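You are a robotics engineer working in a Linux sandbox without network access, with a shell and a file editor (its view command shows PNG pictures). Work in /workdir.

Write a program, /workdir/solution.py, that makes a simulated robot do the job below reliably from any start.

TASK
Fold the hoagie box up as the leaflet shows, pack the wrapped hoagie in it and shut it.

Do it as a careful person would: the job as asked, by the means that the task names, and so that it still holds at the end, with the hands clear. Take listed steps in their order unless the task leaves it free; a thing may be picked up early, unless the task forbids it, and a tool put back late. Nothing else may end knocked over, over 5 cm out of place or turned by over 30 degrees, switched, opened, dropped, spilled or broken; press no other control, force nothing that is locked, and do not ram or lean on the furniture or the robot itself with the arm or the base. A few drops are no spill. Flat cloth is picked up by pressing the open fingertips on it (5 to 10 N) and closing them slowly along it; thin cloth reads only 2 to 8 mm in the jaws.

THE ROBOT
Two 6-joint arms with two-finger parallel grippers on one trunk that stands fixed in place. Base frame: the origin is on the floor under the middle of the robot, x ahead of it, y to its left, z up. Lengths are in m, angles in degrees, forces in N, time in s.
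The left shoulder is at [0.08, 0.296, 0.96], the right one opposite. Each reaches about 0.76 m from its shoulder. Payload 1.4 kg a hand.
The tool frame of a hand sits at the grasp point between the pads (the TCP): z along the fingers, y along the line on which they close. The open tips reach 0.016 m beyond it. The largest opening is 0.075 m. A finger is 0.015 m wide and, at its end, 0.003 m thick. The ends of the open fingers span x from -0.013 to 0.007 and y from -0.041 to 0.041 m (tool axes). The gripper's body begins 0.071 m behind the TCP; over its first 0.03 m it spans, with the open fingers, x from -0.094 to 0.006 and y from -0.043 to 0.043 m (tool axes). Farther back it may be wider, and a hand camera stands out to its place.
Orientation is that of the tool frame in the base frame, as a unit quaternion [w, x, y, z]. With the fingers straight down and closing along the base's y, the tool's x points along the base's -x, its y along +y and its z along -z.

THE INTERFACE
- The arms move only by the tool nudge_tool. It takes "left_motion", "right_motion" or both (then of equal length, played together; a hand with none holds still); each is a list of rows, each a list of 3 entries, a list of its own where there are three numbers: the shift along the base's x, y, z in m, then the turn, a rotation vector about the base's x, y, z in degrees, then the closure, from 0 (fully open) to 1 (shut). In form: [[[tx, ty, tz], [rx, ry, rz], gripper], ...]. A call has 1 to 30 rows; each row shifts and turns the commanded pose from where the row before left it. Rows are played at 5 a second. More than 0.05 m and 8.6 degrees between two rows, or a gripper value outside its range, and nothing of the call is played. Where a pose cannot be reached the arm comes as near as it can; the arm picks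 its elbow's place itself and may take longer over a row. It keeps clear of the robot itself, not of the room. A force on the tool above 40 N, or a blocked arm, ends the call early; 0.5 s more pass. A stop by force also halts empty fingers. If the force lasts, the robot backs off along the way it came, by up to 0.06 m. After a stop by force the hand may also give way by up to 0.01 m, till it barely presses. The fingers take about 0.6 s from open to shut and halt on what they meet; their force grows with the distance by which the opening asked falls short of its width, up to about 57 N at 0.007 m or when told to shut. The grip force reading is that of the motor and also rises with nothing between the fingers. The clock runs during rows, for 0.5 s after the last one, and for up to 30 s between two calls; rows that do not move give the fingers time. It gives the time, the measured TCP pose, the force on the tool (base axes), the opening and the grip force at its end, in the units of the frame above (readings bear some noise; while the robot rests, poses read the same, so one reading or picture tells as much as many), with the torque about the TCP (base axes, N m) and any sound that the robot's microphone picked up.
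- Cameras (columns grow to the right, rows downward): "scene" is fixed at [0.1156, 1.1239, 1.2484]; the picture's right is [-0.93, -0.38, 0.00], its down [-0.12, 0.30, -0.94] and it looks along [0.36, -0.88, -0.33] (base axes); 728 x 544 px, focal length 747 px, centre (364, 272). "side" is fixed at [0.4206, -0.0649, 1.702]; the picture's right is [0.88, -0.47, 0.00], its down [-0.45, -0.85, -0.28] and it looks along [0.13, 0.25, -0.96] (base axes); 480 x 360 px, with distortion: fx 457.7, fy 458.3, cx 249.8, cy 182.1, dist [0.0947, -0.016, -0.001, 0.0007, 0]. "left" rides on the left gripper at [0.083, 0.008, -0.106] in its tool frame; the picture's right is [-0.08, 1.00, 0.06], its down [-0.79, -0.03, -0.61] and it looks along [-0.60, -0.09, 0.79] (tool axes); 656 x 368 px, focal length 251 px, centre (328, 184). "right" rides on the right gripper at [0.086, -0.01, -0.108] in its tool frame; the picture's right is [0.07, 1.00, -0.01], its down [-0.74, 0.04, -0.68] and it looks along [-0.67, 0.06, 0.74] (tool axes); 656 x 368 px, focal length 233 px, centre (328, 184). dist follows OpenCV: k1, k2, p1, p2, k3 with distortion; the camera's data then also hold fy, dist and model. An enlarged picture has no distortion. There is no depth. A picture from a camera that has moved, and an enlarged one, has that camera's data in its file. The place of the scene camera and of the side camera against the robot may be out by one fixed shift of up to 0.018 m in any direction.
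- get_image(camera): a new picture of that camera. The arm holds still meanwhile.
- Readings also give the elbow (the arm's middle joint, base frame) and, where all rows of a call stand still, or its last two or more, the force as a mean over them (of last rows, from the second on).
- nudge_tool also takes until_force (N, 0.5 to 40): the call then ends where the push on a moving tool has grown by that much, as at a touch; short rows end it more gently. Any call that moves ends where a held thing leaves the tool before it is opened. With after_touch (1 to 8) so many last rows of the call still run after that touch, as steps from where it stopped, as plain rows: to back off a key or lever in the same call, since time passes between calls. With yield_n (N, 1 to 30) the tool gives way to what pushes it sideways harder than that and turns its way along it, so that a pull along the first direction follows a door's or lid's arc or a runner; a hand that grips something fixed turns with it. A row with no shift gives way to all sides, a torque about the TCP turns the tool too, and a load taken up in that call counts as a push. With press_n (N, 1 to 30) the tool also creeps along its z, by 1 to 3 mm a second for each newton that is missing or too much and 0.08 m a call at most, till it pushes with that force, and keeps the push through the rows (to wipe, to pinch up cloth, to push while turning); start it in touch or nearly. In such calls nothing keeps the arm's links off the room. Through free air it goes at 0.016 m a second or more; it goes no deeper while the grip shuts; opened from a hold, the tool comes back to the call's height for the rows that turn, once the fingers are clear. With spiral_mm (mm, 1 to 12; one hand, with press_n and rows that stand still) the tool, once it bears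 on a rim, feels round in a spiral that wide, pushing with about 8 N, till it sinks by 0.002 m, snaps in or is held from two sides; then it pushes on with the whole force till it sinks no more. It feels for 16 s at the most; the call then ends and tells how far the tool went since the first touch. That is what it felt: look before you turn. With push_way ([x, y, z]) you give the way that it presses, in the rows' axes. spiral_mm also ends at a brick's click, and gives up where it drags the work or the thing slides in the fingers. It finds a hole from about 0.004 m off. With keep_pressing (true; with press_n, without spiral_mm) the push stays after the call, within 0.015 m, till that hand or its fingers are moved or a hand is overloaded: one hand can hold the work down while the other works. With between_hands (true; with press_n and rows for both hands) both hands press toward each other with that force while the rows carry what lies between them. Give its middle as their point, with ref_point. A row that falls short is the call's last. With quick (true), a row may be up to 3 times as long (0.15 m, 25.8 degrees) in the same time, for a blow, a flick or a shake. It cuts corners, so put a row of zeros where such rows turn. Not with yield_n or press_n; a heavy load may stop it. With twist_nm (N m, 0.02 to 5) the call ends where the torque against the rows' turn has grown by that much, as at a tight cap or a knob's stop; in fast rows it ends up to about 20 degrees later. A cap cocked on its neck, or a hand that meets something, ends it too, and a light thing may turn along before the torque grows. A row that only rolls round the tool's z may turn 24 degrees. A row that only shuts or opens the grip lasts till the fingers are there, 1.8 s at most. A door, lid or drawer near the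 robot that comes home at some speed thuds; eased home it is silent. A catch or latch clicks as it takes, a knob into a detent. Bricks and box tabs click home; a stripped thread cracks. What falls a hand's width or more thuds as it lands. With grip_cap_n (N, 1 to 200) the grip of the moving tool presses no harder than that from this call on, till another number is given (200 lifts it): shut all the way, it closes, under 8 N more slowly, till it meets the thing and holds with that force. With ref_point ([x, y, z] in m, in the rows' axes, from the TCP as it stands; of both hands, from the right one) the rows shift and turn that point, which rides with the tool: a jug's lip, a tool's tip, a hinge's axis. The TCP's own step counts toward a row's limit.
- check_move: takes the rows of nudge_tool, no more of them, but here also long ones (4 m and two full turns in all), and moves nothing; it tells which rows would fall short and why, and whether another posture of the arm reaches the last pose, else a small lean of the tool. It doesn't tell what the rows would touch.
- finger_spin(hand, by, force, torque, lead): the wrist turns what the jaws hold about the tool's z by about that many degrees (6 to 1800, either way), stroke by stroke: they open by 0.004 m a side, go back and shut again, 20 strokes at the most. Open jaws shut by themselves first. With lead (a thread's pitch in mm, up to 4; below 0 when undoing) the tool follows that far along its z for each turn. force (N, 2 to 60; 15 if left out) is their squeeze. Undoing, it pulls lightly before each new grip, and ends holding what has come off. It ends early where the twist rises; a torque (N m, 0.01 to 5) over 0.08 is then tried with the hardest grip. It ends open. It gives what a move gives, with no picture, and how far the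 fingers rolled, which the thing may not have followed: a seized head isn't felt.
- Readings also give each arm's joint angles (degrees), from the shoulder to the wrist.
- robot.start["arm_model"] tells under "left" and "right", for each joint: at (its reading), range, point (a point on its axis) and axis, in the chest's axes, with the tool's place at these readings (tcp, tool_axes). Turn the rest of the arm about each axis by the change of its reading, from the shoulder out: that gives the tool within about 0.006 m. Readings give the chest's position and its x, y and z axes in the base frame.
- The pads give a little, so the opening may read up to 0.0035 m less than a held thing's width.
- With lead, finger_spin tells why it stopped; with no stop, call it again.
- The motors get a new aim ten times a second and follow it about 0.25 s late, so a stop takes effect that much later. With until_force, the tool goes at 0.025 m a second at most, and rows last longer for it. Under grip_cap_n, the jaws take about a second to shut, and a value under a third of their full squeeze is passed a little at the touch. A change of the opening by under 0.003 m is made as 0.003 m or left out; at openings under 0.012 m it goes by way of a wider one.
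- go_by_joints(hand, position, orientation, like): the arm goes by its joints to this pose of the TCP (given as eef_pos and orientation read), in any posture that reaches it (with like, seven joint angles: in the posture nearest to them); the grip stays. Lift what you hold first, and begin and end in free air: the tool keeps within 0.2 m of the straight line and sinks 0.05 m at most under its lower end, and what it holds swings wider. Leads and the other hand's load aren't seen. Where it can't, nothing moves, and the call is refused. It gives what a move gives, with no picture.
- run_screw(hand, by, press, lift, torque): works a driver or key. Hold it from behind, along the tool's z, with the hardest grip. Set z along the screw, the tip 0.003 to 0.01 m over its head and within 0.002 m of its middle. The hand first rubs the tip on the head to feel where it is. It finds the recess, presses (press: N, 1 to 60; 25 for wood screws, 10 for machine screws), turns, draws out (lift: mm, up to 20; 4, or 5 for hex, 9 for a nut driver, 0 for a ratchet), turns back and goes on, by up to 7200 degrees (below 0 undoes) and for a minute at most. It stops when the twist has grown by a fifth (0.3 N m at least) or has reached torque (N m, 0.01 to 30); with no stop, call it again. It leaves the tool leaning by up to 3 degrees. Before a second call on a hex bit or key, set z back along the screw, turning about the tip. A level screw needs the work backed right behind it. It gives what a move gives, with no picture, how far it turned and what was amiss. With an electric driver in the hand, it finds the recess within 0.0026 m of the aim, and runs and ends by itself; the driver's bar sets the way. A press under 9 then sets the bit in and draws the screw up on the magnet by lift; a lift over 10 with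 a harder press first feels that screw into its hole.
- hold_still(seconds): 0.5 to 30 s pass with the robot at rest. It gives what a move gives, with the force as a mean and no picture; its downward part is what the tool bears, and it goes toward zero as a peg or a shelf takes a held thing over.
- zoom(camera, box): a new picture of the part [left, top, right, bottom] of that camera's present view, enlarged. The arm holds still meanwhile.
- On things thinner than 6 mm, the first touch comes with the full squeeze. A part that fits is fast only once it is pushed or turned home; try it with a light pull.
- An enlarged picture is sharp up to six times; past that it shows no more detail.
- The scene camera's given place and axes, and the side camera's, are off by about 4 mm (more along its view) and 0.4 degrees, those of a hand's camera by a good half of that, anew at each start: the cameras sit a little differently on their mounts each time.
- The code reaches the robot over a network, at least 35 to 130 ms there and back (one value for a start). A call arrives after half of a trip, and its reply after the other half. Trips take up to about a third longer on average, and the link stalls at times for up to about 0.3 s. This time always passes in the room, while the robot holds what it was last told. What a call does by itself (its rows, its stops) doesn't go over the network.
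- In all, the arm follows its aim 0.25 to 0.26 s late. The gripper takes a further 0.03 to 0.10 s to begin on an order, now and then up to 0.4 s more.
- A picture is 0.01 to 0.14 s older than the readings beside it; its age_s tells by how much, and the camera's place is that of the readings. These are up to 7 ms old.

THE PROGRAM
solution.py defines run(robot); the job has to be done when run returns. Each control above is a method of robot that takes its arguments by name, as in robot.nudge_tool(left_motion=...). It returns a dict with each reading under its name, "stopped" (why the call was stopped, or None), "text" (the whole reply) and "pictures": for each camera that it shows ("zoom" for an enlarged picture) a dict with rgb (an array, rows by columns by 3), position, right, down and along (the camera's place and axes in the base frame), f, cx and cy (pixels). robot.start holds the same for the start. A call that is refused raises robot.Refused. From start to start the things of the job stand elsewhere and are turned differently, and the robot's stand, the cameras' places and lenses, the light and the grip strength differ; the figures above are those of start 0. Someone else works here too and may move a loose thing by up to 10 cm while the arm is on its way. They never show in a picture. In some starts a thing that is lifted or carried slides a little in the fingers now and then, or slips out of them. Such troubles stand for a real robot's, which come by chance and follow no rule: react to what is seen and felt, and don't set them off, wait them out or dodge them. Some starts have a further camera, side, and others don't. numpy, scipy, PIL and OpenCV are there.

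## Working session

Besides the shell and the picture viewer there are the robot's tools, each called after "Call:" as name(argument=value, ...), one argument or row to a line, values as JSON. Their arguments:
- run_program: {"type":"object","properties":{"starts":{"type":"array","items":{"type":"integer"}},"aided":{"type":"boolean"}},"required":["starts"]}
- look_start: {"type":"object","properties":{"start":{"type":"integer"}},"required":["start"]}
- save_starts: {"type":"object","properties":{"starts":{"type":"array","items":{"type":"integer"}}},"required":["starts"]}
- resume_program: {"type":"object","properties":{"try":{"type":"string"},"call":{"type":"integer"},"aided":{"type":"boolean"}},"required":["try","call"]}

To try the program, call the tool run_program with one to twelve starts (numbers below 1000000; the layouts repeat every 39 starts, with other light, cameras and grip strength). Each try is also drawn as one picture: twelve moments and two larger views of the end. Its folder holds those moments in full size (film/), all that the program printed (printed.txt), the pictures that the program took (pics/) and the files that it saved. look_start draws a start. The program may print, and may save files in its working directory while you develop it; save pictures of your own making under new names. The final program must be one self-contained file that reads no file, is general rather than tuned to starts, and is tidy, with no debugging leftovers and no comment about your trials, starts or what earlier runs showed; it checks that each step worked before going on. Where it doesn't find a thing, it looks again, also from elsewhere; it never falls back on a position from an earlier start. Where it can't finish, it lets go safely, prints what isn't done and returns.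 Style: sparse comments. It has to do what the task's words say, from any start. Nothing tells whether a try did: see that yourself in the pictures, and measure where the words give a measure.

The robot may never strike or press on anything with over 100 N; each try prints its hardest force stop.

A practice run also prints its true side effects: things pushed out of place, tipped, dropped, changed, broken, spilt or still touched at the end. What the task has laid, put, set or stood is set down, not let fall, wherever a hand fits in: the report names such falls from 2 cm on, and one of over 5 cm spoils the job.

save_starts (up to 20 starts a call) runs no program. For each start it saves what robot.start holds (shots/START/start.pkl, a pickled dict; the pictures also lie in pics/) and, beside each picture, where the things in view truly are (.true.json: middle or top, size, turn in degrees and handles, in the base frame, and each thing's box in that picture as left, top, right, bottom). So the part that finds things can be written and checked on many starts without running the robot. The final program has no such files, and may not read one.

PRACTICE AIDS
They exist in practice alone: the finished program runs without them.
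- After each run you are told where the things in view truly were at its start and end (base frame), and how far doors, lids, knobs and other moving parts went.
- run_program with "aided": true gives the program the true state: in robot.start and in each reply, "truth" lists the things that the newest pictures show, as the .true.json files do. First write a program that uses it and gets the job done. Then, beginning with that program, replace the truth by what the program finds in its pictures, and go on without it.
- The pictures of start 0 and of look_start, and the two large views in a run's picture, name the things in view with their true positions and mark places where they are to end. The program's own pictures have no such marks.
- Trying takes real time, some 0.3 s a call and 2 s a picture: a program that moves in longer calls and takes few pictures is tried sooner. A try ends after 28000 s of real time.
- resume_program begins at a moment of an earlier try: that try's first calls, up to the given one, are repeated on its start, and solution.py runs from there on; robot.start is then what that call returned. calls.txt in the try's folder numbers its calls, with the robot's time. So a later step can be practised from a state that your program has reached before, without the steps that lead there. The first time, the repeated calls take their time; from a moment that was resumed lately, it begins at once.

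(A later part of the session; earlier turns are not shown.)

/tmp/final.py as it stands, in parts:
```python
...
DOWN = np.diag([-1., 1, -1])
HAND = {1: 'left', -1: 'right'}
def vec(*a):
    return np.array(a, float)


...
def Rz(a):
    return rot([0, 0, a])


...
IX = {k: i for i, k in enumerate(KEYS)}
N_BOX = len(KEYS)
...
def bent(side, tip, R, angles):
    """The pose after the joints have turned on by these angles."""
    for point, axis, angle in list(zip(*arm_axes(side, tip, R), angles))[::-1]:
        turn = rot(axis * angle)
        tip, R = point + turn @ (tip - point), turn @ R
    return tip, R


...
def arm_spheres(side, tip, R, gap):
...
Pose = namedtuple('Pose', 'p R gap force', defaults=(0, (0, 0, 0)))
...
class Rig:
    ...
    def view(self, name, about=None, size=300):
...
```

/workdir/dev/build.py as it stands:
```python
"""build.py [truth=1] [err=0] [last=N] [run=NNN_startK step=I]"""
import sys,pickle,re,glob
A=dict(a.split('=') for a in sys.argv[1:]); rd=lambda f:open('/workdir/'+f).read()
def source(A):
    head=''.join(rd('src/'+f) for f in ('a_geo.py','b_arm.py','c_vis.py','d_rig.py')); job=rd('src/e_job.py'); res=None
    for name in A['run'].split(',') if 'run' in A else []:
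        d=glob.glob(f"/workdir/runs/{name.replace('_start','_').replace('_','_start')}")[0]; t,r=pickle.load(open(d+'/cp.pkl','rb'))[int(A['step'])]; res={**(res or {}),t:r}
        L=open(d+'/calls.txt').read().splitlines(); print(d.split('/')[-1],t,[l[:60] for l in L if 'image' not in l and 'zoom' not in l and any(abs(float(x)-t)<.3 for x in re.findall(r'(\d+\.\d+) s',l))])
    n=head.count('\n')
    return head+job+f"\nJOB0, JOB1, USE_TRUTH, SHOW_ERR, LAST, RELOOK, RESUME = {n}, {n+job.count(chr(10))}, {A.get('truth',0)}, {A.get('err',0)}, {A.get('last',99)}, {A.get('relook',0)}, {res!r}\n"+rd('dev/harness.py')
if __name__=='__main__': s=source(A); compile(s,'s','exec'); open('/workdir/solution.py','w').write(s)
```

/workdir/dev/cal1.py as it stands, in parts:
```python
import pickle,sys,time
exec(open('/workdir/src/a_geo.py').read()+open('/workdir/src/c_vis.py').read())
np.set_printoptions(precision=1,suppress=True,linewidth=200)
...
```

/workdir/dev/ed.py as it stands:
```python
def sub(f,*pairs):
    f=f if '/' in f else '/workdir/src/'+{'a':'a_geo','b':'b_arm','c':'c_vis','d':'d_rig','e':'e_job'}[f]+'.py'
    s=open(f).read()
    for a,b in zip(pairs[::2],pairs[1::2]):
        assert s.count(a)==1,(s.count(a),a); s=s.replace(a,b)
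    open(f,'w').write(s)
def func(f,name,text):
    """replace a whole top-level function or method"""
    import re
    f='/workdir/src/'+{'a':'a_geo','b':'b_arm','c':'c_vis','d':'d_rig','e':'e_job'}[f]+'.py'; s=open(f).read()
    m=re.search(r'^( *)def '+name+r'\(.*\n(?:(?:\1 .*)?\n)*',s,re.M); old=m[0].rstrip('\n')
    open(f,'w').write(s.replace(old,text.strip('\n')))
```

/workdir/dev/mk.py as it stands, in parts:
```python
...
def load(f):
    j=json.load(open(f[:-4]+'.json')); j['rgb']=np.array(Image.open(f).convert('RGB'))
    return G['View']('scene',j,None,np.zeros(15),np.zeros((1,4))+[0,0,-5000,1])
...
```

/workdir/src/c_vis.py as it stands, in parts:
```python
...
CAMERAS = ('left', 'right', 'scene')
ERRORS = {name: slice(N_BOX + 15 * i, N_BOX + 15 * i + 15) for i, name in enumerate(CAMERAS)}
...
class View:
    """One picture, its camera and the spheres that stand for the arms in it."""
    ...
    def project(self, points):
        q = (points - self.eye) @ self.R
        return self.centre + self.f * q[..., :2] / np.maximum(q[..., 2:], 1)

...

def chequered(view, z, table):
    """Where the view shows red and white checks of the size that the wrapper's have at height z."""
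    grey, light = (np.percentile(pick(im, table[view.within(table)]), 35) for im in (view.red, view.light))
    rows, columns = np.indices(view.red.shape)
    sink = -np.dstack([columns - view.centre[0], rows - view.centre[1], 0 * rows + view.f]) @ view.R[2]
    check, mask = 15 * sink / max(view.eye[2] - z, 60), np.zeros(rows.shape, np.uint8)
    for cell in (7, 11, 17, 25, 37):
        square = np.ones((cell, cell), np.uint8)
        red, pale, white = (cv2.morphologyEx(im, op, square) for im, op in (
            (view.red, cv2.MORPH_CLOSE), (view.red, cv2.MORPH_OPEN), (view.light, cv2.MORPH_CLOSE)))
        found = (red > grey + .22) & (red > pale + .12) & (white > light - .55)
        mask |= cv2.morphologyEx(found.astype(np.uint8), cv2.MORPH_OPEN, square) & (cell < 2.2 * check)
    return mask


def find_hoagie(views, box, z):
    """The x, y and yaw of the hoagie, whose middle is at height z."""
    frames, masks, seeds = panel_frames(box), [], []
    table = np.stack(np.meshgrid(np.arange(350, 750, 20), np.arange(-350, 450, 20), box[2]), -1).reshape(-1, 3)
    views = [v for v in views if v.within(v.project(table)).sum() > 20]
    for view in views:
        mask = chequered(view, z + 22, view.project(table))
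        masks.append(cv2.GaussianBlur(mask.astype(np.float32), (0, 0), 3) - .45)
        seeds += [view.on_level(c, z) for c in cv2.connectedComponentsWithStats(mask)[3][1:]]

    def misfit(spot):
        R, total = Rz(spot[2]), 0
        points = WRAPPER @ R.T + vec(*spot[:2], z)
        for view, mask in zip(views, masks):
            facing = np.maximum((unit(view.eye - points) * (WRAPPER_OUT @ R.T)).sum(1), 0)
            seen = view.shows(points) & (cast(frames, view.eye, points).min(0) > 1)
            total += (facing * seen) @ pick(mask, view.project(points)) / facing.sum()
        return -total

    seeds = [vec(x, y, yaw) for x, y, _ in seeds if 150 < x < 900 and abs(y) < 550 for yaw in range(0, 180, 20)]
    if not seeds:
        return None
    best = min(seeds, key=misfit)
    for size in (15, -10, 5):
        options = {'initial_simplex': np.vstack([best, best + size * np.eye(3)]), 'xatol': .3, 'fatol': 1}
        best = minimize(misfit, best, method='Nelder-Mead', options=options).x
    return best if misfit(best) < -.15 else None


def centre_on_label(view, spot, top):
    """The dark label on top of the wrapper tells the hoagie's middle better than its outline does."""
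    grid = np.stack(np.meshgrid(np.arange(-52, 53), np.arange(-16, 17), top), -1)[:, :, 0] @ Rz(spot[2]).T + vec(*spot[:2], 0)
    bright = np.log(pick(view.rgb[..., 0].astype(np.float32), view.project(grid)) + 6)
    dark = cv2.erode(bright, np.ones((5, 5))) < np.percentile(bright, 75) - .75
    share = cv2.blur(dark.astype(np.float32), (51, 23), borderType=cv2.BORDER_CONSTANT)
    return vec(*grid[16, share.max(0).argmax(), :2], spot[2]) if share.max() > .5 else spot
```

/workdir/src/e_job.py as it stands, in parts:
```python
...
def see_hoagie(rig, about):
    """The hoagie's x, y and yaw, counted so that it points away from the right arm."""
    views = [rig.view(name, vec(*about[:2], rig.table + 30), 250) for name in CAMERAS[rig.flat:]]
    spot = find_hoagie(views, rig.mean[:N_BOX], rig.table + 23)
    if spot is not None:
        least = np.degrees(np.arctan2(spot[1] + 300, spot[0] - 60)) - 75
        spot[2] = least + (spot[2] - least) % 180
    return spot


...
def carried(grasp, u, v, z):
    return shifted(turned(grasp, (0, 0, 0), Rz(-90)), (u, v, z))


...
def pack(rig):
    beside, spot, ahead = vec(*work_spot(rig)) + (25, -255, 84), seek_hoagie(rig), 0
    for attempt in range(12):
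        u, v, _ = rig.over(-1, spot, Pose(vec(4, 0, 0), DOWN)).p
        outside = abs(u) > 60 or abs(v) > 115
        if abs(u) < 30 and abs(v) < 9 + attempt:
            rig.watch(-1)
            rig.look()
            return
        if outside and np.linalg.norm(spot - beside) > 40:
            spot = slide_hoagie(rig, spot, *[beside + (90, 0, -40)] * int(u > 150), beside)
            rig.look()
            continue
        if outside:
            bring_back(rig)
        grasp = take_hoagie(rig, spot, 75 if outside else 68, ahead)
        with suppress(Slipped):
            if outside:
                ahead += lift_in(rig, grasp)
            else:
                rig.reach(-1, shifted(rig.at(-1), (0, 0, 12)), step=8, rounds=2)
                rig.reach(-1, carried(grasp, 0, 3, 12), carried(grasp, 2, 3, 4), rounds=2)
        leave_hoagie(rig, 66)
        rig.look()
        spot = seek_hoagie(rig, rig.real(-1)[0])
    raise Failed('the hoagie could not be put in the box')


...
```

View /tmp/m2.png

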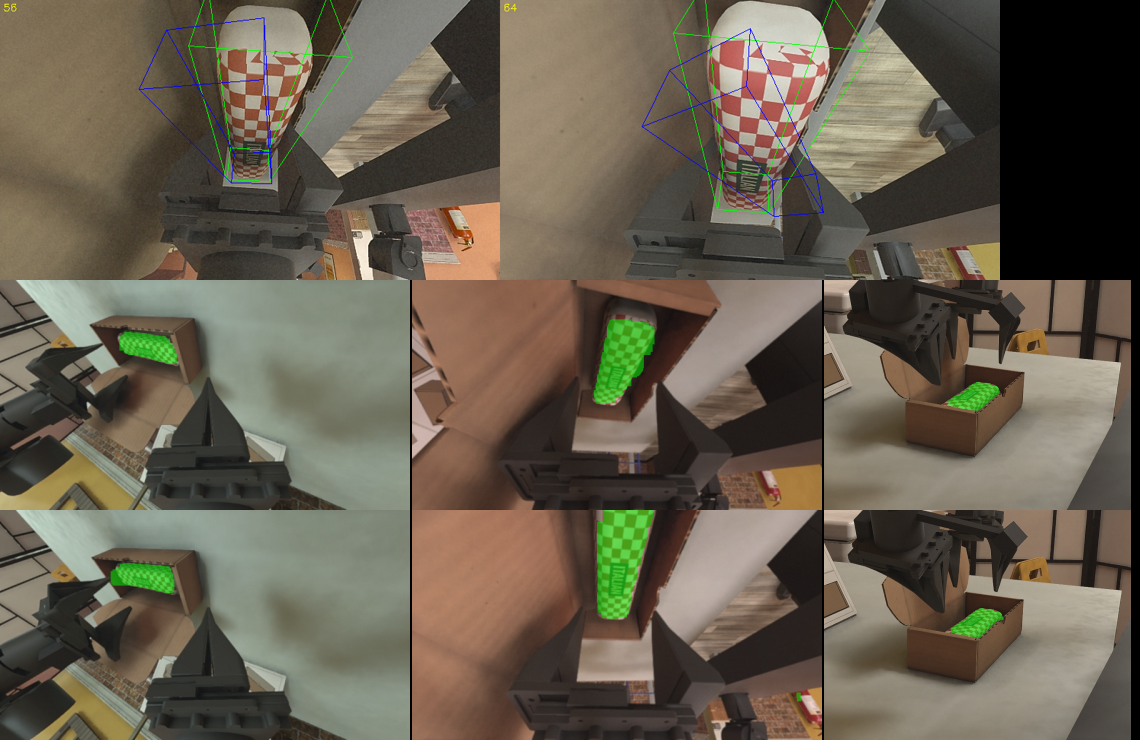

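```bash
cd /workdir && python - <<'E'
import sys; sys.path.insert(0,'dev')
from ed import sub
sub('/workdir/src/c_vis.py',
'''def chequered(view, z, table):
    """Where the view shows red and white checks of the size that the wrapper's have at height z."""''',
'''def chequered(view, z, table, boxed):
    """Where the view shows red and white checks of the size that the wrapper's have at height z.
    Inside the box they need more contrast, as shaded card is reddish too."""''',
"(red > pale + .12) &", "(red > pale + (.08 + .008 * cell if boxed else .12)) &",
"def find_hoagie(views, box, z):", "def find_hoagie(views, box, z, boxed=False):",
"chequered(view, z + 22, view.project(table))", "chequered(view, z + 22, view.project(table), boxed)")
sub('e',
'''    spot = find_hoagie(views, rig.mean[:N_BOX], rig.table + 23)
    if spot is not None:
''','''    spot = find_hoagie(views, rig.mean[:N_BOX], rig.table + 23)
    if spot is not None and np.linalg.norm(spot[:2] - rig.mean[:2]) < 70:
        boxed = find_hoagie(views, rig.mean[:N_BOX], rig.table + 23, True)
        spot = centre_on_label(views[-2], spot if boxed is None else boxed, rig.table + 45)
    if spot is not None:
''',
"Pose(vec(4, 0, 0), DOWN)", "Pose(vec(-2, 0, 0), DOWN)")
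E
cat > dev/h294.py <<'E'
import sys,json; sys.path.insert(0,'/workdir/dev')
import lk; from lk import *
from PIL import Image
np.set_printoptions(precision=0,suppress=True)
L=[r for r in pickle.load(open('/tmp/hb.pkl','rb')) if r['inside'] and r['run'][:3] in('107','108','111')]
print('true offset in box (u,v):',[tuple(np.round((np.r_[r['truth'][:2]-r['box'][:2],0]@Rz(r['box'][IX['yaw']]))[:2]).astype(int).tolist()) for r in L])
r=L[-1]; P={p['name']:p for p in r['views']}; box=r['box'].copy(); box[:2]=402,43; box[IX['yaw']]=11
for n in (585,589,593,597,601,614,618,622,626,630,634,638,642):
    pics={}
    for j,c in enumerate(CAMERAS):
        f=glob.glob(f'/workdir/runs/110_start294/pics/{n+j}_*.png')[0]; pics[c]=json.load(open(f[:-4]+'.json')); pics[c]['rgb']=np.array(Image.open(f).convert('RGB'))
    poses={}
    for s,c in HAND.items():
        ax=Rotation.from_matrix(np.array([pics[c][k] for k in('right','down','along')]).T).as_matrix(); R=ax@P[c]['mount'][1].T; poses[s]=(np.array(pics[c]['position'])*1000-R@P[c]['mount'][0],R)
    real={s:(lambda t,R:(t+r['mean'][ERRORS[c]][6:9],R))(*bent(s,*poses[s],r['mean'][ERRORS[c]][:6])) for s,c in HAND.items()}
    sp=np.vstack([arm_spheres(s,*real[s],0 if s==1 else 75) for s in HAND]); vs=[View(c,pics[c],poses,r['mean'][ERRORS[c]],sp) for c in CAMERAS]
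    a=lk.find_hoagie(vs,box,r['z']); b=lk.find_hoagie(vs,box,r['z'],True); c=centre_on_label(vs[1],b,r['z']+22); t=vec(401,38,100)
    print(n,'old',a-t,'strict',b-t,'label',c-t)
E
python dev/h294.py
```

```text
true offset in box (u,v): [(-1, 6), (-1, 1), (0, 1), (3, 5), (1, 2), (-3, 0), (2, 1), (1, 3), (-2, 2), (3, 7), (-2, 2), (0, 3), (3, 3)]
585 old [ -7. -19.   5.] strict [ -5. -12.   1.] label [-7. -4.  1.]
589 old [ -2. -22.   2.] strict [ -4. -12.   0.] label [-5. -5.  0.]
593 old [ -5. -19.   3.] strict [ -6. -12.   1.] label [-8. -4.  1.]
597 old [ -2. -22.   2.] strict [ -3. -15.   1.] label [-6. -4.  1.]
601 old [ -5. -19.   3.] strict [-7. -8.  1.] label [-8. -4.  1.]
614 old [ -2. -18.   1.] strict [ -3. -12.   0.] label [-4. -6.  0.]
618 old [ -4. -18.   3.] strict [-7. -2.  2.] label [-8.  2.  2.]
622 old [ -3. -21.   3.] strict [-7. -2.  2.] label [-8.  2.  2.]
626 old [ -3. -23.   3.] strict [-7. -3.  2.] label [-8.  1.  2.]
630 old [ -3. -24.   3.] strict [-6. -6.  2.] label [-8.  2.  2.]
634 old [-7. -8.  2.] strict [-6. -5.  2.] label [-8.  1.  2.]
638 old [ -2. -24.   2.] strict [-5. -7.  1.] label [-7.  2.  1.]
642 old [-7. -8.  1.] strict [-6. -5.  2.] label [-7.  1.  2.]
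```

```bash
cd /workdir && python - <<'E'
import sys; sys.path.insert(0,'dev')
from ed import sub
sub('e',"carried(grasp, -3, 0, 90)","carried(grasp, -3, 2, 90)","carried(grasp, 0, 0, 40)","carried(grasp, 0, 2, 40)","carried(grasp, 2, 0, 4)","carried(grasp, 2, 2, 4)")
E
Q=1 timeout 500 python dev/dry2.py 8 2>&1 | tail -5 | cut -c1-200; cat src/a_geo.py src/b_arm.py src/c_vis.py src/d_rig.py src/e_job.py > solution.py && cp solution.py dev/final_112.py && python -c "import solution" && diff dev/final_109.py solution.py
```

```text
8 time 459
410,411c410,412
< def chequered(view, z, table):
<     """Where the view shows red and white checks of the size that the wrapper's have at height z."""
---
> def chequered(view, z, table, boxed):
>     """Where the view shows red and white checks of the size that the wrapper's have at height z.
>     Inside the box they need more contrast, as shaded card is reddish too."""
420c421
<         found = (red > grey + .22) & (red > pale + .12) & (white > light - .55)
---
>         found = (red > grey + .22) & (red > pale + (.08 + .008 * cell if boxed else .12)) & (white > light - .55)
425c426
< def find_hoagie(views, box, z):
---
> def find_hoagie(views, box, z, boxed=False):
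431c432
<         mask = chequered(view, z + 22, view.project(table))
---
>         mask = chequered(view, z + 22, view.project(table), boxed)
818a820,822
>     if spot is not None and np.linalg.norm(spot[:2] - rig.mean[:2]) < 70:
>         boxed = find_hoagie(views, rig.mean[:N_BOX], rig.table + 23, True)
>         spot = centre_on_label(views[-2], spot if boxed is None else boxed, rig.table + 45)
1386,1388c1390,1392
<     rig.reach(-1, carried(grasp, -3, 0, 90), step=25, rounds=2)
<     rig.reach(-1, carried(grasp, 0, 0, 40), rounds=2)
<     rig.reach(-1, carried(grasp, 2, 0, 4), rounds=2)
---
>     rig.reach(-1, carried(grasp, -3, 2, 90), step=25, rounds=2)
>     rig.reach(-1, carried(grasp, 0, 2, 40), rounds=2)
>     rig.reach(-1, carried(grasp, 2, 2, 4), rounds=2)
1395c1399
<         u, v, _ = rig.over(-1, spot, Pose(vec(4, 0, 0), DOWN)).p
---
>         u, v, _ = rig.over(-1, spot, Pose(vec(-2, 0, 0), DOWN)).p
```

Call:
run_program(
  starts=[307,309,310,312,314,316,320,322,324,330,333,335],
  aided=false,
)

```text
start 307: the program ran to its end; ended at 755 s after 590 calls; force stops 0; side effects: none; picture: runs/112_start307/film.png
truly, at the start (base frame, m): hoagie box middle [0.405, 0.213, 0.749], turned -111.0 degrees; wrapped hoagie middle [0.611, -0.11, 0.77], turned -11.0 degrees; hoagie box inside top [0.409, 0.212, 0.75], turned -111.0 degrees; hoagie box right front ear middle [0.28, 0.116, 0.749], turned to -0.0 degrees (shut 90.0, open 0.0); hoagie box front wall middle [0.328, 0.243, 0.749], turned to -0.0 degrees (shut 90.0, open 0.0); hoagie box right outer wall middle [0.353, 0.076, 0.749], turned to 0.0 degrees (shut 90.0, open 0.0); hoagie box right wall top middle [0.341, 0.045, 0.749], turned to 0.0 degrees (shut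 90.0, open 0.0); hoagie box right inner wall middle [0.329, 0.014, 0.749], turned to 0.0 degrees (shut 90.0, open 0.0); hoagie box right back ear middle [0.433, 0.058, 0.749], turned to 0.0 degrees (shut 90.0, open 0.0); hoagie box back wall middle [0.483, 0.183, 0.749], turned to -0.0 degrees (shut 90.0, open 0.0); hoagie box left front ear middle [0.377, 0.369, 0.749], turned to -0.0 degrees (shut 90.0, open 0.0); hoagie box left outer wall middle [0.458, 0.35, 0.749], turned to -0.0 degrees (shut 90.0, open 0.0); hoagie box left wall top middle [0.47, 0.382, 0.749], turned to 0.0 degrees (shut 90.0, open 0.0); hoagie box right lid wing middle [0.513, 0.036, 0.749], turned to 0.0 degrees (shut 90.0, open 0.0); hoagie box left back ear middle [0.53, 0.31, 0.749], turned to 0.0 degrees (shut 90.0, open 0.0); hoagie box lid middle [0.559, 0.154, 0.749], turned to -0.0 degrees (shut 90.0, open 0.0)
truly, at the end (base frame, m): hoagie box middle [0.376, 0.003, 0.749], turned -87.0 degrees; wrapped hoagie middle [0.375, 0.003, 0.773], turned 91.0 degrees; hoagie box inside top [0.38, 0.003, 0.75], turned -87.0 degrees; hoagie box right wall top middle [0.381, -0.11, 0.81], turned to 80.4 degrees (shut 90.0, open 0.0); hoagie box left wall top middle [0.371, 0.115, 0.81], turned to 81.5 degrees (shut 90.0, open 0.0); hoagie box right outer wall middle [0.381, -0.113, 0.779], turned to 89.6 degrees (shut 90.0, open 0.0); hoagie box left outer wall middle [0.371, 0.119, 0.779], turned to 89.6 degrees (shut 90.0, open 0.0); hoagie box right front ear middle [0.351, -0.111, 0.778], turned to 89.5 degrees (shut 90.0, open 0.0); hoagie box right inner wall middle [0.381, -0.106, 0.781], turned to 98.8 degrees (shut 90.0, open 0.0); hoagie box left front ear middle [0.341, 0.114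, 0.778], turned to 89.5 degrees (shut 90.0, open 0.0); hoagie box left inner wall middle [0.371, 0.112, 0.781], turned to 97.8 degrees (shut 90.0, open 0.0); hoagie box right lid wing middle [0.382, -0.099, 0.785], turned to 97.0 degrees (shut 90.0, open 0.0); hoagie box left lid wing middle [0.373, 0.103, 0.785], turned to 99.6 degrees (shut 90.0, open 0.0); hoagie box left back ear middle [0.4, 0.117, 0.777], turned to 89.5 degrees (shut 90.0, open 0.0); hoagie box lid middle [0.376, 0.003, 0.807], turned to 91.5 degrees (shut 90.0, open 0.0); hoagie box front wall middle [0.323, 0.0, 0.779], turned to 89.3 degrees (shut 90.0, open 0.0)
truly, parts that move: hoagie box right front ear turns from 90 (shut) to 0 (open) degrees: -0 at the start, -0 to 147 on the way, 89.5 at the end; hoagie box front wall turns from 90 (shut) to 0 (open) degrees: -0 at the start, -7.1 to 107.4 on the way, 89.3 at the end; hoagie box right outer wall turns from 90 (shut) to 0 (open) degrees: 0 at the start, -3.4 to 90 on the way, 89.6 at the end; hoagie box right wall top turns from 90 (shut) to 0 (open) degrees: 0 at the start, -3.6 to 97.9 on the way, 80.4 at the end; hoagie box right inner wall turns from 90 (shut) to 0 (open) degrees: 0 at the start, -1 to 110.1 on the way, 98.8 at the end; hoagie box right back ear turns from 90 (shut) to 0 (open) degrees: 0 at the start, -77 to 146.4 on the way, 89.5 at the end; hoagie box back wall turns from 90 (shut) to 0 (open) degrees: -0 at the start, -0.5 to 160.7 on the way, 91.1 at the end; hoagie box left front ear turns from 90 (shut) to 0 (open) degrees: -0 at the start, -0 to 149.8 on the way, 89.5 at the end
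The box is folded, packed and shut.

start 309: the program ran to its end; ended at 699 s after 541 calls; force stops 0; side effects: none; picture: runs/112_start309/film.png
truly, at the start (base frame, m): hoagie box middle [0.405, 0.178, 0.738], turned -107.0 degrees; wrapped hoagie middle [0.609, -0.048, 0.759], turned 33.0 degrees; hoagie box inside top [0.409, 0.177, 0.739], turned -107.0 degrees; hoagie box front wall middle [0.326, 0.202, 0.738], turned to -0.0 degrees (shut 90.0, open 0.0); hoagie box left front ear middle [0.367, 0.331, 0.738], turned to -0.0 degrees (shut 90.0, open 0.0); hoagie box left outer wall middle [0.448, 0.318, 0.738], turned to -0.0 degrees (shut 90.0, open 0.0); hoagie box right front ear middle [0.288, 0.072, 0.738], turned to -0.0 degrees (shut 90.0, open 0.0); hoagie box left wall top middle [0.458, 0.35, 0.738], turned to 0.0 degrees (shut 90.0, open 0.0); hoagie box back wall middle [0.485, 0.154, 0.738], turned to -0.0 degrees (shut 90.0, open 0.0); hoagie box left inner wall middle [0.467, 0.382, 0.738], turned to 0.0 degrees (shut 90.0, open 0.0); hoagie box left back ear middle [0.523, 0.284, 0.738], turned to 0.0 degrees (shut 90.0, open 0.0); hoagie box right outer wall middle [0.363, 0.037, 0.738], turned to 0.0 degrees (shut 90.0, open 0.0); hoagie box right wall top middle [0.353, 0.005, 0.738], turned to 0.0 degrees (shut 90.0, open 0.0); hoagie box right back ear middle [0.444, 0.024, 0.738], turned to 0.0 degrees (shut 90.0, open 0.0); hoagie box lid middle [0.563, 0.13, 0.738], turned to -0.0 degrees (shut 90.0, open 0.0); hoagie box right inner wall middle [0.344, -0.027, 0.738], turned to 0.0 degrees (shut 90.0, open 0.0)
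truly, at the end (base frame, m): hoagie box middle [0.396, -0.001, 0.738], turned -85.0 degrees; wrapped hoagie middle [0.401, 0.001, 0.762], turned 93.0 degrees; hoagie box inside top [0.4, 0.0, 0.739], turned -85.0 degrees; hoagie box right wall top middle [0.405, -0.113, 0.8], turned to 80.2 degrees (shut 90.0, open 0.0); hoagie box left wall top middle [0.387, 0.112, 0.8], turned to 80.4 degrees (shut 90.0, open 0.0); hoagie box right outer wall middle [0.405, -0.116, 0.769], turned to 89.6 degrees (shut 90.0, open 0.0); hoagie box left outer wall middle [0.386, 0.115, 0.769], turned to 89.6 degrees (shut 90.0, open 0.0); hoagie box left front ear middle [0.357, 0.109, 0.767], turned to 89.5 degrees (shut 90.0, open 0.0); hoagie box right front ear middle [0.375, -0.115, 0.767], turned to 89.5 degrees (shut 90.0, open 0.0); hoagie box right inner wall middle [0.405, -0.109, 0.77], turned to 99.1 degrees (shut 90.0, open 0.0); hoagie box left inner wall middle [0.387, 0.108, 0.77], turned to 98.8 degrees (shut 90.0, open 0.0); hoagie box right lid wing middle [0.405, -0.103, 0.774], turned to 95.7 degrees (shut 90.0, open 0.0); hoagie box left lid wing middle [0.389, 0.102, 0.774], turned to 94.7 degrees (shut 90.0, open 0.0); hoagie box right back ear middle [0.434, -0.111, 0.767], turned to 89.5 degrees (shut 90.0, open 0.0); hoagie box left back ear middle [0.415, 0.114, 0.767], turned to 89.5 degrees (shut 90.0, open 0.0); hoagie box lid middle [0.396, -0.001, 0.797], turned to 91.5 degrees (shut 90.0, open 0.0)
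truly, parts that move: hoagie box front wall turns from 90 (shut) to 0 (open) degrees: -0 at the start, -6.5 to 107.5 on the way, 89.3 at the end; hoagie box left front ear turns from 90 (shut) to 0 (open) degrees: -0 at the start, -0 to 147.1 on the way, 89.5 at the end; hoagie box left outer wall turns from 90 (shut) to 0 (open) degrees: -0 at the start, -5.4 to 90.3 on the way, 89.6 at the end; hoagie box right front ear turns from 90 (shut) to 0 (open) degrees: -0 at the start, -0 to 148.1 on the way, 89.5 at the end; hoagie box left wall top turns from 90 (shut) to 0 (open) degrees: 0 at the start, -2 to 85.5 on the way, 80.4 at the end; hoagie box back wall turns from 90 (shut) to 0 (open) degrees: -0 at the start, -0.6 to 160.4 on the way, 91.1 at the end; hoagie box left inner wall turns from 90 (shut) to 0 (open) degrees: 0 at the start, 0 to 109.7 on the way, 98.8 at the end; hoagie box left back ear turns from 90 (shut) to 0 (open) degrees: 0 at the start, -76.3 to 142.2 on the way, 89.5 at the end
The box is folded, packed and shut.

start 310: the program ran to its end; ended at 712 s after 546 calls; force stops 0; side effects: none; picture: runs/112_start310/film.png
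truly, at the start (base frame, m): hoagie box middle [0.402, 0.176, 0.746], turned -111.0 degrees; wrapped hoagie middle [0.574, -0.094, 0.767], turned 4.0 degrees; hoagie box inside top [0.406, 0.175, 0.747], turned -111.0 degrees; hoagie box front wall middle [0.325, 0.206, 0.746], turned to -0.0 degrees (shut 90.0, open 0.0); hoagie box left front ear middle [0.374, 0.332, 0.746], turned to -0.0 degrees (shut 90.0, open 0.0); hoagie box right front ear middle [0.277, 0.079, 0.746], turned to -0.0 degrees (shut 90.0, open 0.0); hoagie box left outer wall middle [0.455, 0.313, 0.746], turned to -0.0 degrees (shut 90.0, open 0.0); hoagie box back wall middle [0.479, 0.146, 0.746], turned to -0.0 degrees (shut 90.0, open 0.0); hoagie box left wall top middle [0.467, 0.344, 0.746], turned to 0.0 degrees (shut 90.0, open 0.0); hoagie box right outer wall middle [0.349, 0.039, 0.746], turned to 0.0 degrees (shut 90.0, open 0.0); hoagie box left back ear middle [0.527, 0.273, 0.746], turned to 0.0 degrees (shut 90.0, open 0.0); hoagie box left inner wall middle [0.479, 0.375, 0.746], turned to 0.0 degrees (shut 90.0, open 0.0); hoagie box right wall top middle [0.337, 0.008, 0.746], turned to 0.0 degrees (shut 90.0, open 0.0); hoagie box right back ear middle [0.429, 0.02, 0.746], turned to 0.0 degrees (shut 90.0, open 0.0); hoagie box right inner wall middle [0.325, -0.023, 0.746], turned to 0.0 degrees (shut 90.0, open 0.0); hoagie box lid middle [0.555, 0.117, 0.746], turned to -0.0 degrees (shut 90.0, open 0.0)
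truly, at the end (base frame, m): hoagie box middle [0.376, 0.004, 0.746], turned -87.0 degrees; wrapped hoagie middle [0.376, 0.003, 0.77], turned 90.0 degrees; hoagie box inside top [0.38, 0.004, 0.747], turned -87.0 degrees; hoagie box right wall top middle [0.383, -0.109, 0.808], turned to 80.3 degrees (shut 90.0, open 0.0); hoagie box left wall top middle [0.37, 0.116, 0.808], turned to 80.4 degrees (shut 90.0, open 0.0); hoagie box right outer wall middle [0.383, -0.112, 0.777], turned to 89.6 degrees (shut 90.0, open 0.0); hoagie box left outer wall middle [0.369, 0.119, 0.777], turned to 89.6 degrees (shut 90.0, open 0.0); hoagie box right inner wall middle [0.382, -0.105, 0.778], turned to 98.9 degrees (shut 90.0, open 0.0); hoagie box right front ear middle [0.353, -0.111, 0.775], turned to 89.5 degrees (shut 90.0, open 0.0); hoagie box right lid wing middle [0.383, -0.099, 0.782], turned to 94.4 degrees (shut 90.0, open 0.0); hoagie box left inner wall middle [0.37, 0.112, 0.778], turned to 98.8 degrees (shut 90.0, open 0.0); hoagie box left front ear middle [0.34, 0.114, 0.775], turned to 89.5 degrees (shut 90.0, open 0.0); hoagie box left lid wing middle [0.372, 0.106, 0.782], turned to 95.5 degrees (shut 90.0, open 0.0); hoagie box right back ear middle [0.411, -0.107, 0.775], turned to 89.5 degrees (shut 90.0, open 0.0); hoagie box left back ear middle [0.398, 0.118, 0.775], turned to 89.5 degrees (shut 90.0, open 0.0); hoagie box lid middle [0.377, 0.004, 0.805], turned to 91.5 degrees (shut 90.0, open 0.0)
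truly, parts that move: hoagie box front wall turns from 90 (shut) to 0 (open) degrees: -0 at the start, -6.4 to 107.4 on the way, 89.3 at the end; hoagie box left front ear turns from 90 (shut) to 0 (open) degrees: -0 at the start, -0 to 146.1 on the way, 89.5 at the end; hoagie box right front ear turns from 90 (shut) to 0 (open) degrees: -0 at the start, -0 to 152.9 on the way, 89.5 at the end; hoagie box left outer wall turns from 90 (shut) to 0 (open) degrees: -0 at the start, -6.5 to 89.9 on the way, 89.6 at the end; hoagie box back wall turns from 90 (shut) to 0 (open) degrees: -0 at the start, -0.4 to 160.4 on the way, 91.1 at the end; hoagie box left wall top turns from 90 (shut) to 0 (open) degrees: 0 at the start, -0.7 to 86.7 on the way, 80.4 at the end; hoagie box right outer wall turns from 90 (shut) to 0 (open) degrees: 0 at the start, -4.5 to 90.2 on the way, 89.6 at the end; hoagie box left back ear turns from 90 (shut) to 0 (open) degrees: 0 at the start, -76.2 to 140.6 on the way, 89.5 at the end
The box is folded, packed and shut.

start 312: the program ran to its end; ended at 686 s after 546 calls; force stops 0; side effects: none; picture: runs/112_start312/film.png
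truly, at the start (base frame, m): hoagie box middle [0.451, 0.101, 0.741], turned -75.0 degrees; wrapped hoagie middle [0.699, -0.092, 0.762], turned -18.0 degrees; hoagie box inside top [0.455, 0.102, 0.742], turned -75.0 degrees; hoagie box left front ear middle [0.338, 0.211, 0.741], turned to -0.0 degrees (shut 90.0, open 0.0); hoagie box left outer wall middle [0.414, 0.242, 0.741], turned to -0.0 degrees (shut 90.0, open 0.0); hoagie box left wall top middle [0.405, 0.275, 0.741], turned to 0.0 degrees (shut 90.0, open 0.0); hoagie box front wall middle [0.371, 0.08, 0.741], turned to -0.0 degrees (shut 90.0, open 0.0); hoagie box left inner wall middle [0.397, 0.307, 0.741], turned to 0.0 degrees (shut 90.0, open 0.0); hoagie box left back ear middle [0.496, 0.252, 0.741], turned to 0.0 degrees (shut 90.0, open 0.0); hoagie box back wall middle [0.531, 0.122, 0.741], turned to -0.0 degrees (shut 90.0, open 0.0); hoagie box left lid wing middle [0.578, 0.265, 0.741], turned to 0.0 degrees (shut 90.0, open 0.0); hoagie box right front ear middle [0.406, -0.051, 0.741], turned to -0.0 degrees (shut 90.0, open 0.0); hoagie box lid middle [0.61, 0.142, 0.741], turned to -0.0 degrees (shut 90.0, open 0.0); hoagie box right outer wall middle [0.488, -0.041, 0.741], turned to 0.0 degrees (shut 90.0, open 0.0); hoagie box right back ear middle [0.564, -0.01, 0.741], turned to 0.0 degrees (shut 90.0, open 0.0); hoagie box right wall top middle [0.496, -0.074, 0.741], turned to 0.0 degrees (shut 90.0, open 0.0)
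truly, at the end (base frame, m): hoagie box middle [0.414, 0.008, 0.741], turned -91.0 degrees; wrapped hoagie middle [0.413, 0.01, 0.765], turned 87.0 degrees; hoagie box inside top [0.418, 0.008, 0.742], turned -91.0 degrees; hoagie box right wall top middle [0.412, -0.105, 0.803], turned to 80.1 degrees (shut 90.0, open 0.0); hoagie box left wall top middle [0.415, 0.121, 0.803], turned to 80.6 degrees (shut 90.0, open 0.0); hoagie box right outer wall middle [0.412, -0.108, 0.772], turned to 89.6 degrees (shut 90.0, open 0.0); hoagie box right front ear middle [0.383, -0.104, 0.77], turned to 89.5 degrees (shut 90.0, open 0.0); hoagie box right inner wall middle [0.412, -0.101, 0.773], turned to 99.1 degrees (shut 90.0, open 0.0); hoagie box left outer wall middle [0.415, 0.124, 0.772], turned to 89.6 degrees (shut 90.0, open 0.0); hoagie box left front ear middle [0.385, 0.121, 0.77], turned to 89.5 degrees (shut 90.0, open 0.0); hoagie box right lid wing middle [0.414, -0.094, 0.777], turned to 95.7 degrees (shut 90.0, open 0.0); hoagie box left inner wall middle [0.415, 0.117, 0.773], turned to 98.6 degrees (shut 90.0, open 0.0); hoagie box left lid wing middle [0.416, 0.11, 0.777], turned to 95.4 degrees (shut 90.0, open 0.0); hoagie box right back ear middle [0.441, -0.105, 0.77], turned to 89.5 degrees (shut 90.0, open 0.0); hoagie box left back ear middle [0.444, 0.12, 0.77], turned to 89.5 degrees (shut 90.0, open 0.0); hoagie box lid middle [0.414, 0.008, 0.8], turned to 91.5 degrees (shut 90.0, open 0.0)
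truly, parts that move: hoagie box left front ear turns from 90 (shut) to 0 (open) degrees: -0 at the start, -0 to 147.7 on the way, 89.5 at the end; hoagie box left outer wall turns from 90 (shut) to 0 (open) degrees: -0 at the start, -6.5 to 90.1 on the way, 89.6 at the end; hoagie box left wall top turns from 90 (shut) to 0 (open) degrees: 0 at the start, -1.9 to 87.4 on the way, 80.6 at the end; hoagie box front wall turns from 90 (shut) to 0 (open) degrees: -0 at the start, -6.5 to 108.9 on the way, 89.3 at the end; hoagie box left inner wall turns from 90 (shut) to 0 (open) degrees: 0 at the start, 0 to 109.7 on the way, 98.6 at the end; hoagie box left back ear turns from 90 (shut) to 0 (open) degrees: 0 at the start, -76.7 to 142.5 on the way, 89.5 at the end; hoagie box back wall turns from 90 (shut) to 0 (open) degrees: -0 at the start, -0.5 to 160.5 on the way, 91.1 at the end; hoagie box left lid wing turns from 90 (shut) to 0 (open) degrees: 0 at the start, -12.3 to 165.6 on the way, 95.4 at the end
The box is folded, packed and shut.

start 314: the program ran to its end; ended at 699 s after 555 calls; force stops 0; side effects: none; picture: runs/112_start314/film.png
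truly, at the start (base frame, m): hoagie box middle [0.476, 0.092, 0.746], turned -89.0 degrees; wrapped hoagie middle [0.637, -0.142, 0.767], turned 20.0 degrees; hoagie box inside top [0.48, 0.092, 0.747], turned -89.0 degrees; hoagie box front wall middle [0.393, 0.091, 0.746], turned to -0.0 degrees (shut 90.0, open 0.0); hoagie box left front ear middle [0.393, 0.227, 0.746], turned to -0.0 degrees (shut 90.0, open 0.0); hoagie box left outer wall middle [0.475, 0.239, 0.746], turned to -0.0 degrees (shut 90.0, open 0.0); hoagie box right front ear middle [0.396, -0.044, 0.746], turned to -0.0 degrees (shut 90.0, open 0.0); hoagie box left wall top middle [0.474, 0.272, 0.746], turned to 0.0 degrees (shut 90.0, open 0.0); hoagie box left inner wall middle [0.474, 0.306, 0.746], turned to 0.0 degrees (shut 90.0, open 0.0); hoagie box back wall middle [0.559, 0.093, 0.746], turned to -0.0 degrees (shut 90.0, open 0.0); hoagie box right outer wall middle [0.478, -0.054, 0.746], turned to 0.0 degrees (shut 90.0, open 0.0); hoagie box left back ear middle [0.556, 0.228, 0.746], turned to 0.0 degrees (shut 90.0, open 0.0); hoagie box right wall top middle [0.478, -0.088, 0.746], turned to 0.0 degrees (shut 90.0, open 0.0); hoagie box right back ear middle [0.559, -0.043, 0.746], turned to 0.0 degrees (shut 90.0, open 0.0); hoagie box right inner wall middle [0.478, -0.121, 0.746], turned to 0.0 degrees (shut 90.0, open 0.0); hoagie box lid middle [0.641, 0.094, 0.746], turned to -0.0 degrees (shut 90.0, open 0.0)
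truly, at the end (base frame, m): hoagie box middle [0.372, 0.013, 0.746], turned -85.0 degrees; wrapped hoagie middle [0.372, 0.011, 0.77], turned 93.0 degrees; hoagie box right wall top middle [0.383, -0.099, 0.807], turned to 80.2 degrees (shut 90.0, open 0.0); hoagie box left wall top middle [0.362, 0.126, 0.807], turned to 80.5 degrees (shut 90.0, open 0.0); hoagie box right outer wall middle [0.383, -0.102, 0.776], turned to 89.6 degrees (shut 90.0, open 0.0); hoagie box left outer wall middle [0.362, 0.129, 0.776], turned to 89.6 degrees (shut 90.0, open 0.0); hoagie box right inner wall middle [0.382, -0.095, 0.778], turned to 99.0 degrees (shut 90.0, open 0.0); hoagie box right front ear middle [0.353, -0.102, 0.775], turned to 89.5 degrees (shut 90.0, open 0.0); hoagie box left inner wall middle [0.362, 0.122, 0.778], turned to 98.8 degrees (shut 90.0, open 0.0); hoagie box left front ear middle [0.332, 0.123, 0.775], turned to 89.5 degrees (shut 90.0, open 0.0); hoagie box right lid wing middle [0.383, -0.089, 0.782], turned to 94.3 degrees (shut 90.0, open 0.0); hoagie box left lid wing middle [0.364, 0.116, 0.782], turned to 94.2 degrees (shut 90.0, open 0.0); hoagie box right back ear middle [0.411, -0.096, 0.774], turned to 89.5 degrees (shut 90.0, open 0.0); hoagie box left back ear middle [0.391, 0.128, 0.774], turned to 89.5 degrees (shut 90.0, open 0.0); hoagie box lid middle [0.373, 0.013, 0.804], turned to 91.5 degrees (shut 90.0, open 0.0); hoagie box front wall middle [0.32, 0.008, 0.776], turned to 89.3 degrees (shut 90.0, open 0.0)
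truly, parts that move: hoagie box front wall turns from 90 (shut) to 0 (open) degrees: -0 at the start, -6.6 to 108.2 on the way, 89.3 at the end; hoagie box left front ear turns from 90 (shut) to 0 (open) degrees: -0 at the start, -0 to 146.1 on the way, 89.5 at the end; hoagie box left outer wall turns from 90 (shut) to 0 (open) degrees: -0 at the start, -7.2 to 90.4 on the way, 89.6 at the end; hoagie box right front ear turns from 90 (shut) to 0 (open) degrees: -0 at the start, -0 to 151.6 on the way, 89.5 at the end; hoagie box left wall top turns from 90 (shut) to 0 (open) degrees: 0 at the start, -1.3 to 85.4 on the way, 80.5 at the end; hoagie box left inner wall turns from 90 (shut) to 0 (open) degrees: 0 at the start, 0 to 108.7 on the way, 98.8 at the end; hoagie box back wall turns from 90 (shut) to 0 (open) degrees: -0 at the start, -0.4 to 160.5 on the way, 91.1 at the end; hoagie box right outer wall turns from 90 (shut) to 0 (open) degrees: 0 at the start, -4.5 to 90 on the way, 89.6 at the end
The box is folded, packed and shut.

start 316: the program ran to its end; ended at 736 s after 552 calls; force stops 0; side effects: none; picture: runs/112_start316/film.png
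truly, at the start (base frame, m): hoagie box middle [0.457, 0.195, 0.747], turned -52.0 degrees; wrapped hoagie middle [0.648, -0.074, 0.768], turned -18.0 degrees; hoagie box inside top [0.46, 0.198, 0.749], turned -52.0 degrees; hoagie box left outer wall middle [0.366, 0.31, 0.747], turned to -0.0 degrees (shut 90.0, open 0.0); hoagie box left front ear middle [0.309, 0.251, 0.747], turned to -0.0 degrees (shut 90.0, open 0.0); hoagie box left wall top middle [0.345, 0.337, 0.747], turned to 0.0 degrees (shut 90.0, open 0.0); hoagie box left inner wall middle [0.325, 0.363, 0.747], turned to 0.0 degrees (shut 90.0, open 0.0); hoagie box left back ear middle [0.437, 0.352, 0.747], turned to 0.0 degrees (shut 90.0, open 0.0); hoagie box front wall middle [0.392, 0.144, 0.747], turned to -0.0 degrees (shut 90.0, open 0.0); hoagie box back wall middle [0.522, 0.247, 0.747], turned to -0.0 degrees (shut 90.0, open 0.0); hoagie box left lid wing middle [0.507, 0.397, 0.747], turned to 0.0 degrees (shut 90.0, open 0.0); hoagie box lid middle [0.586, 0.297, 0.747], turned to -0.0 degrees (shut 90.0, open 0.0); hoagie box right front ear middle [0.477, 0.038, 0.747], turned to -0.0 degrees (shut 90.0, open 0.0); hoagie box right outer wall middle [0.548, 0.08, 0.747], turned to 0.0 degrees (shut 90.0, open 0.0); hoagie box right back ear middle [0.605, 0.14, 0.747], turned to 0.0 degrees (shut 90.0, open 0.0); hoagie box tuck flap middle [0.647, 0.346, 0.747], turned to -0.0 degrees (shut 90.0, open 0.0)
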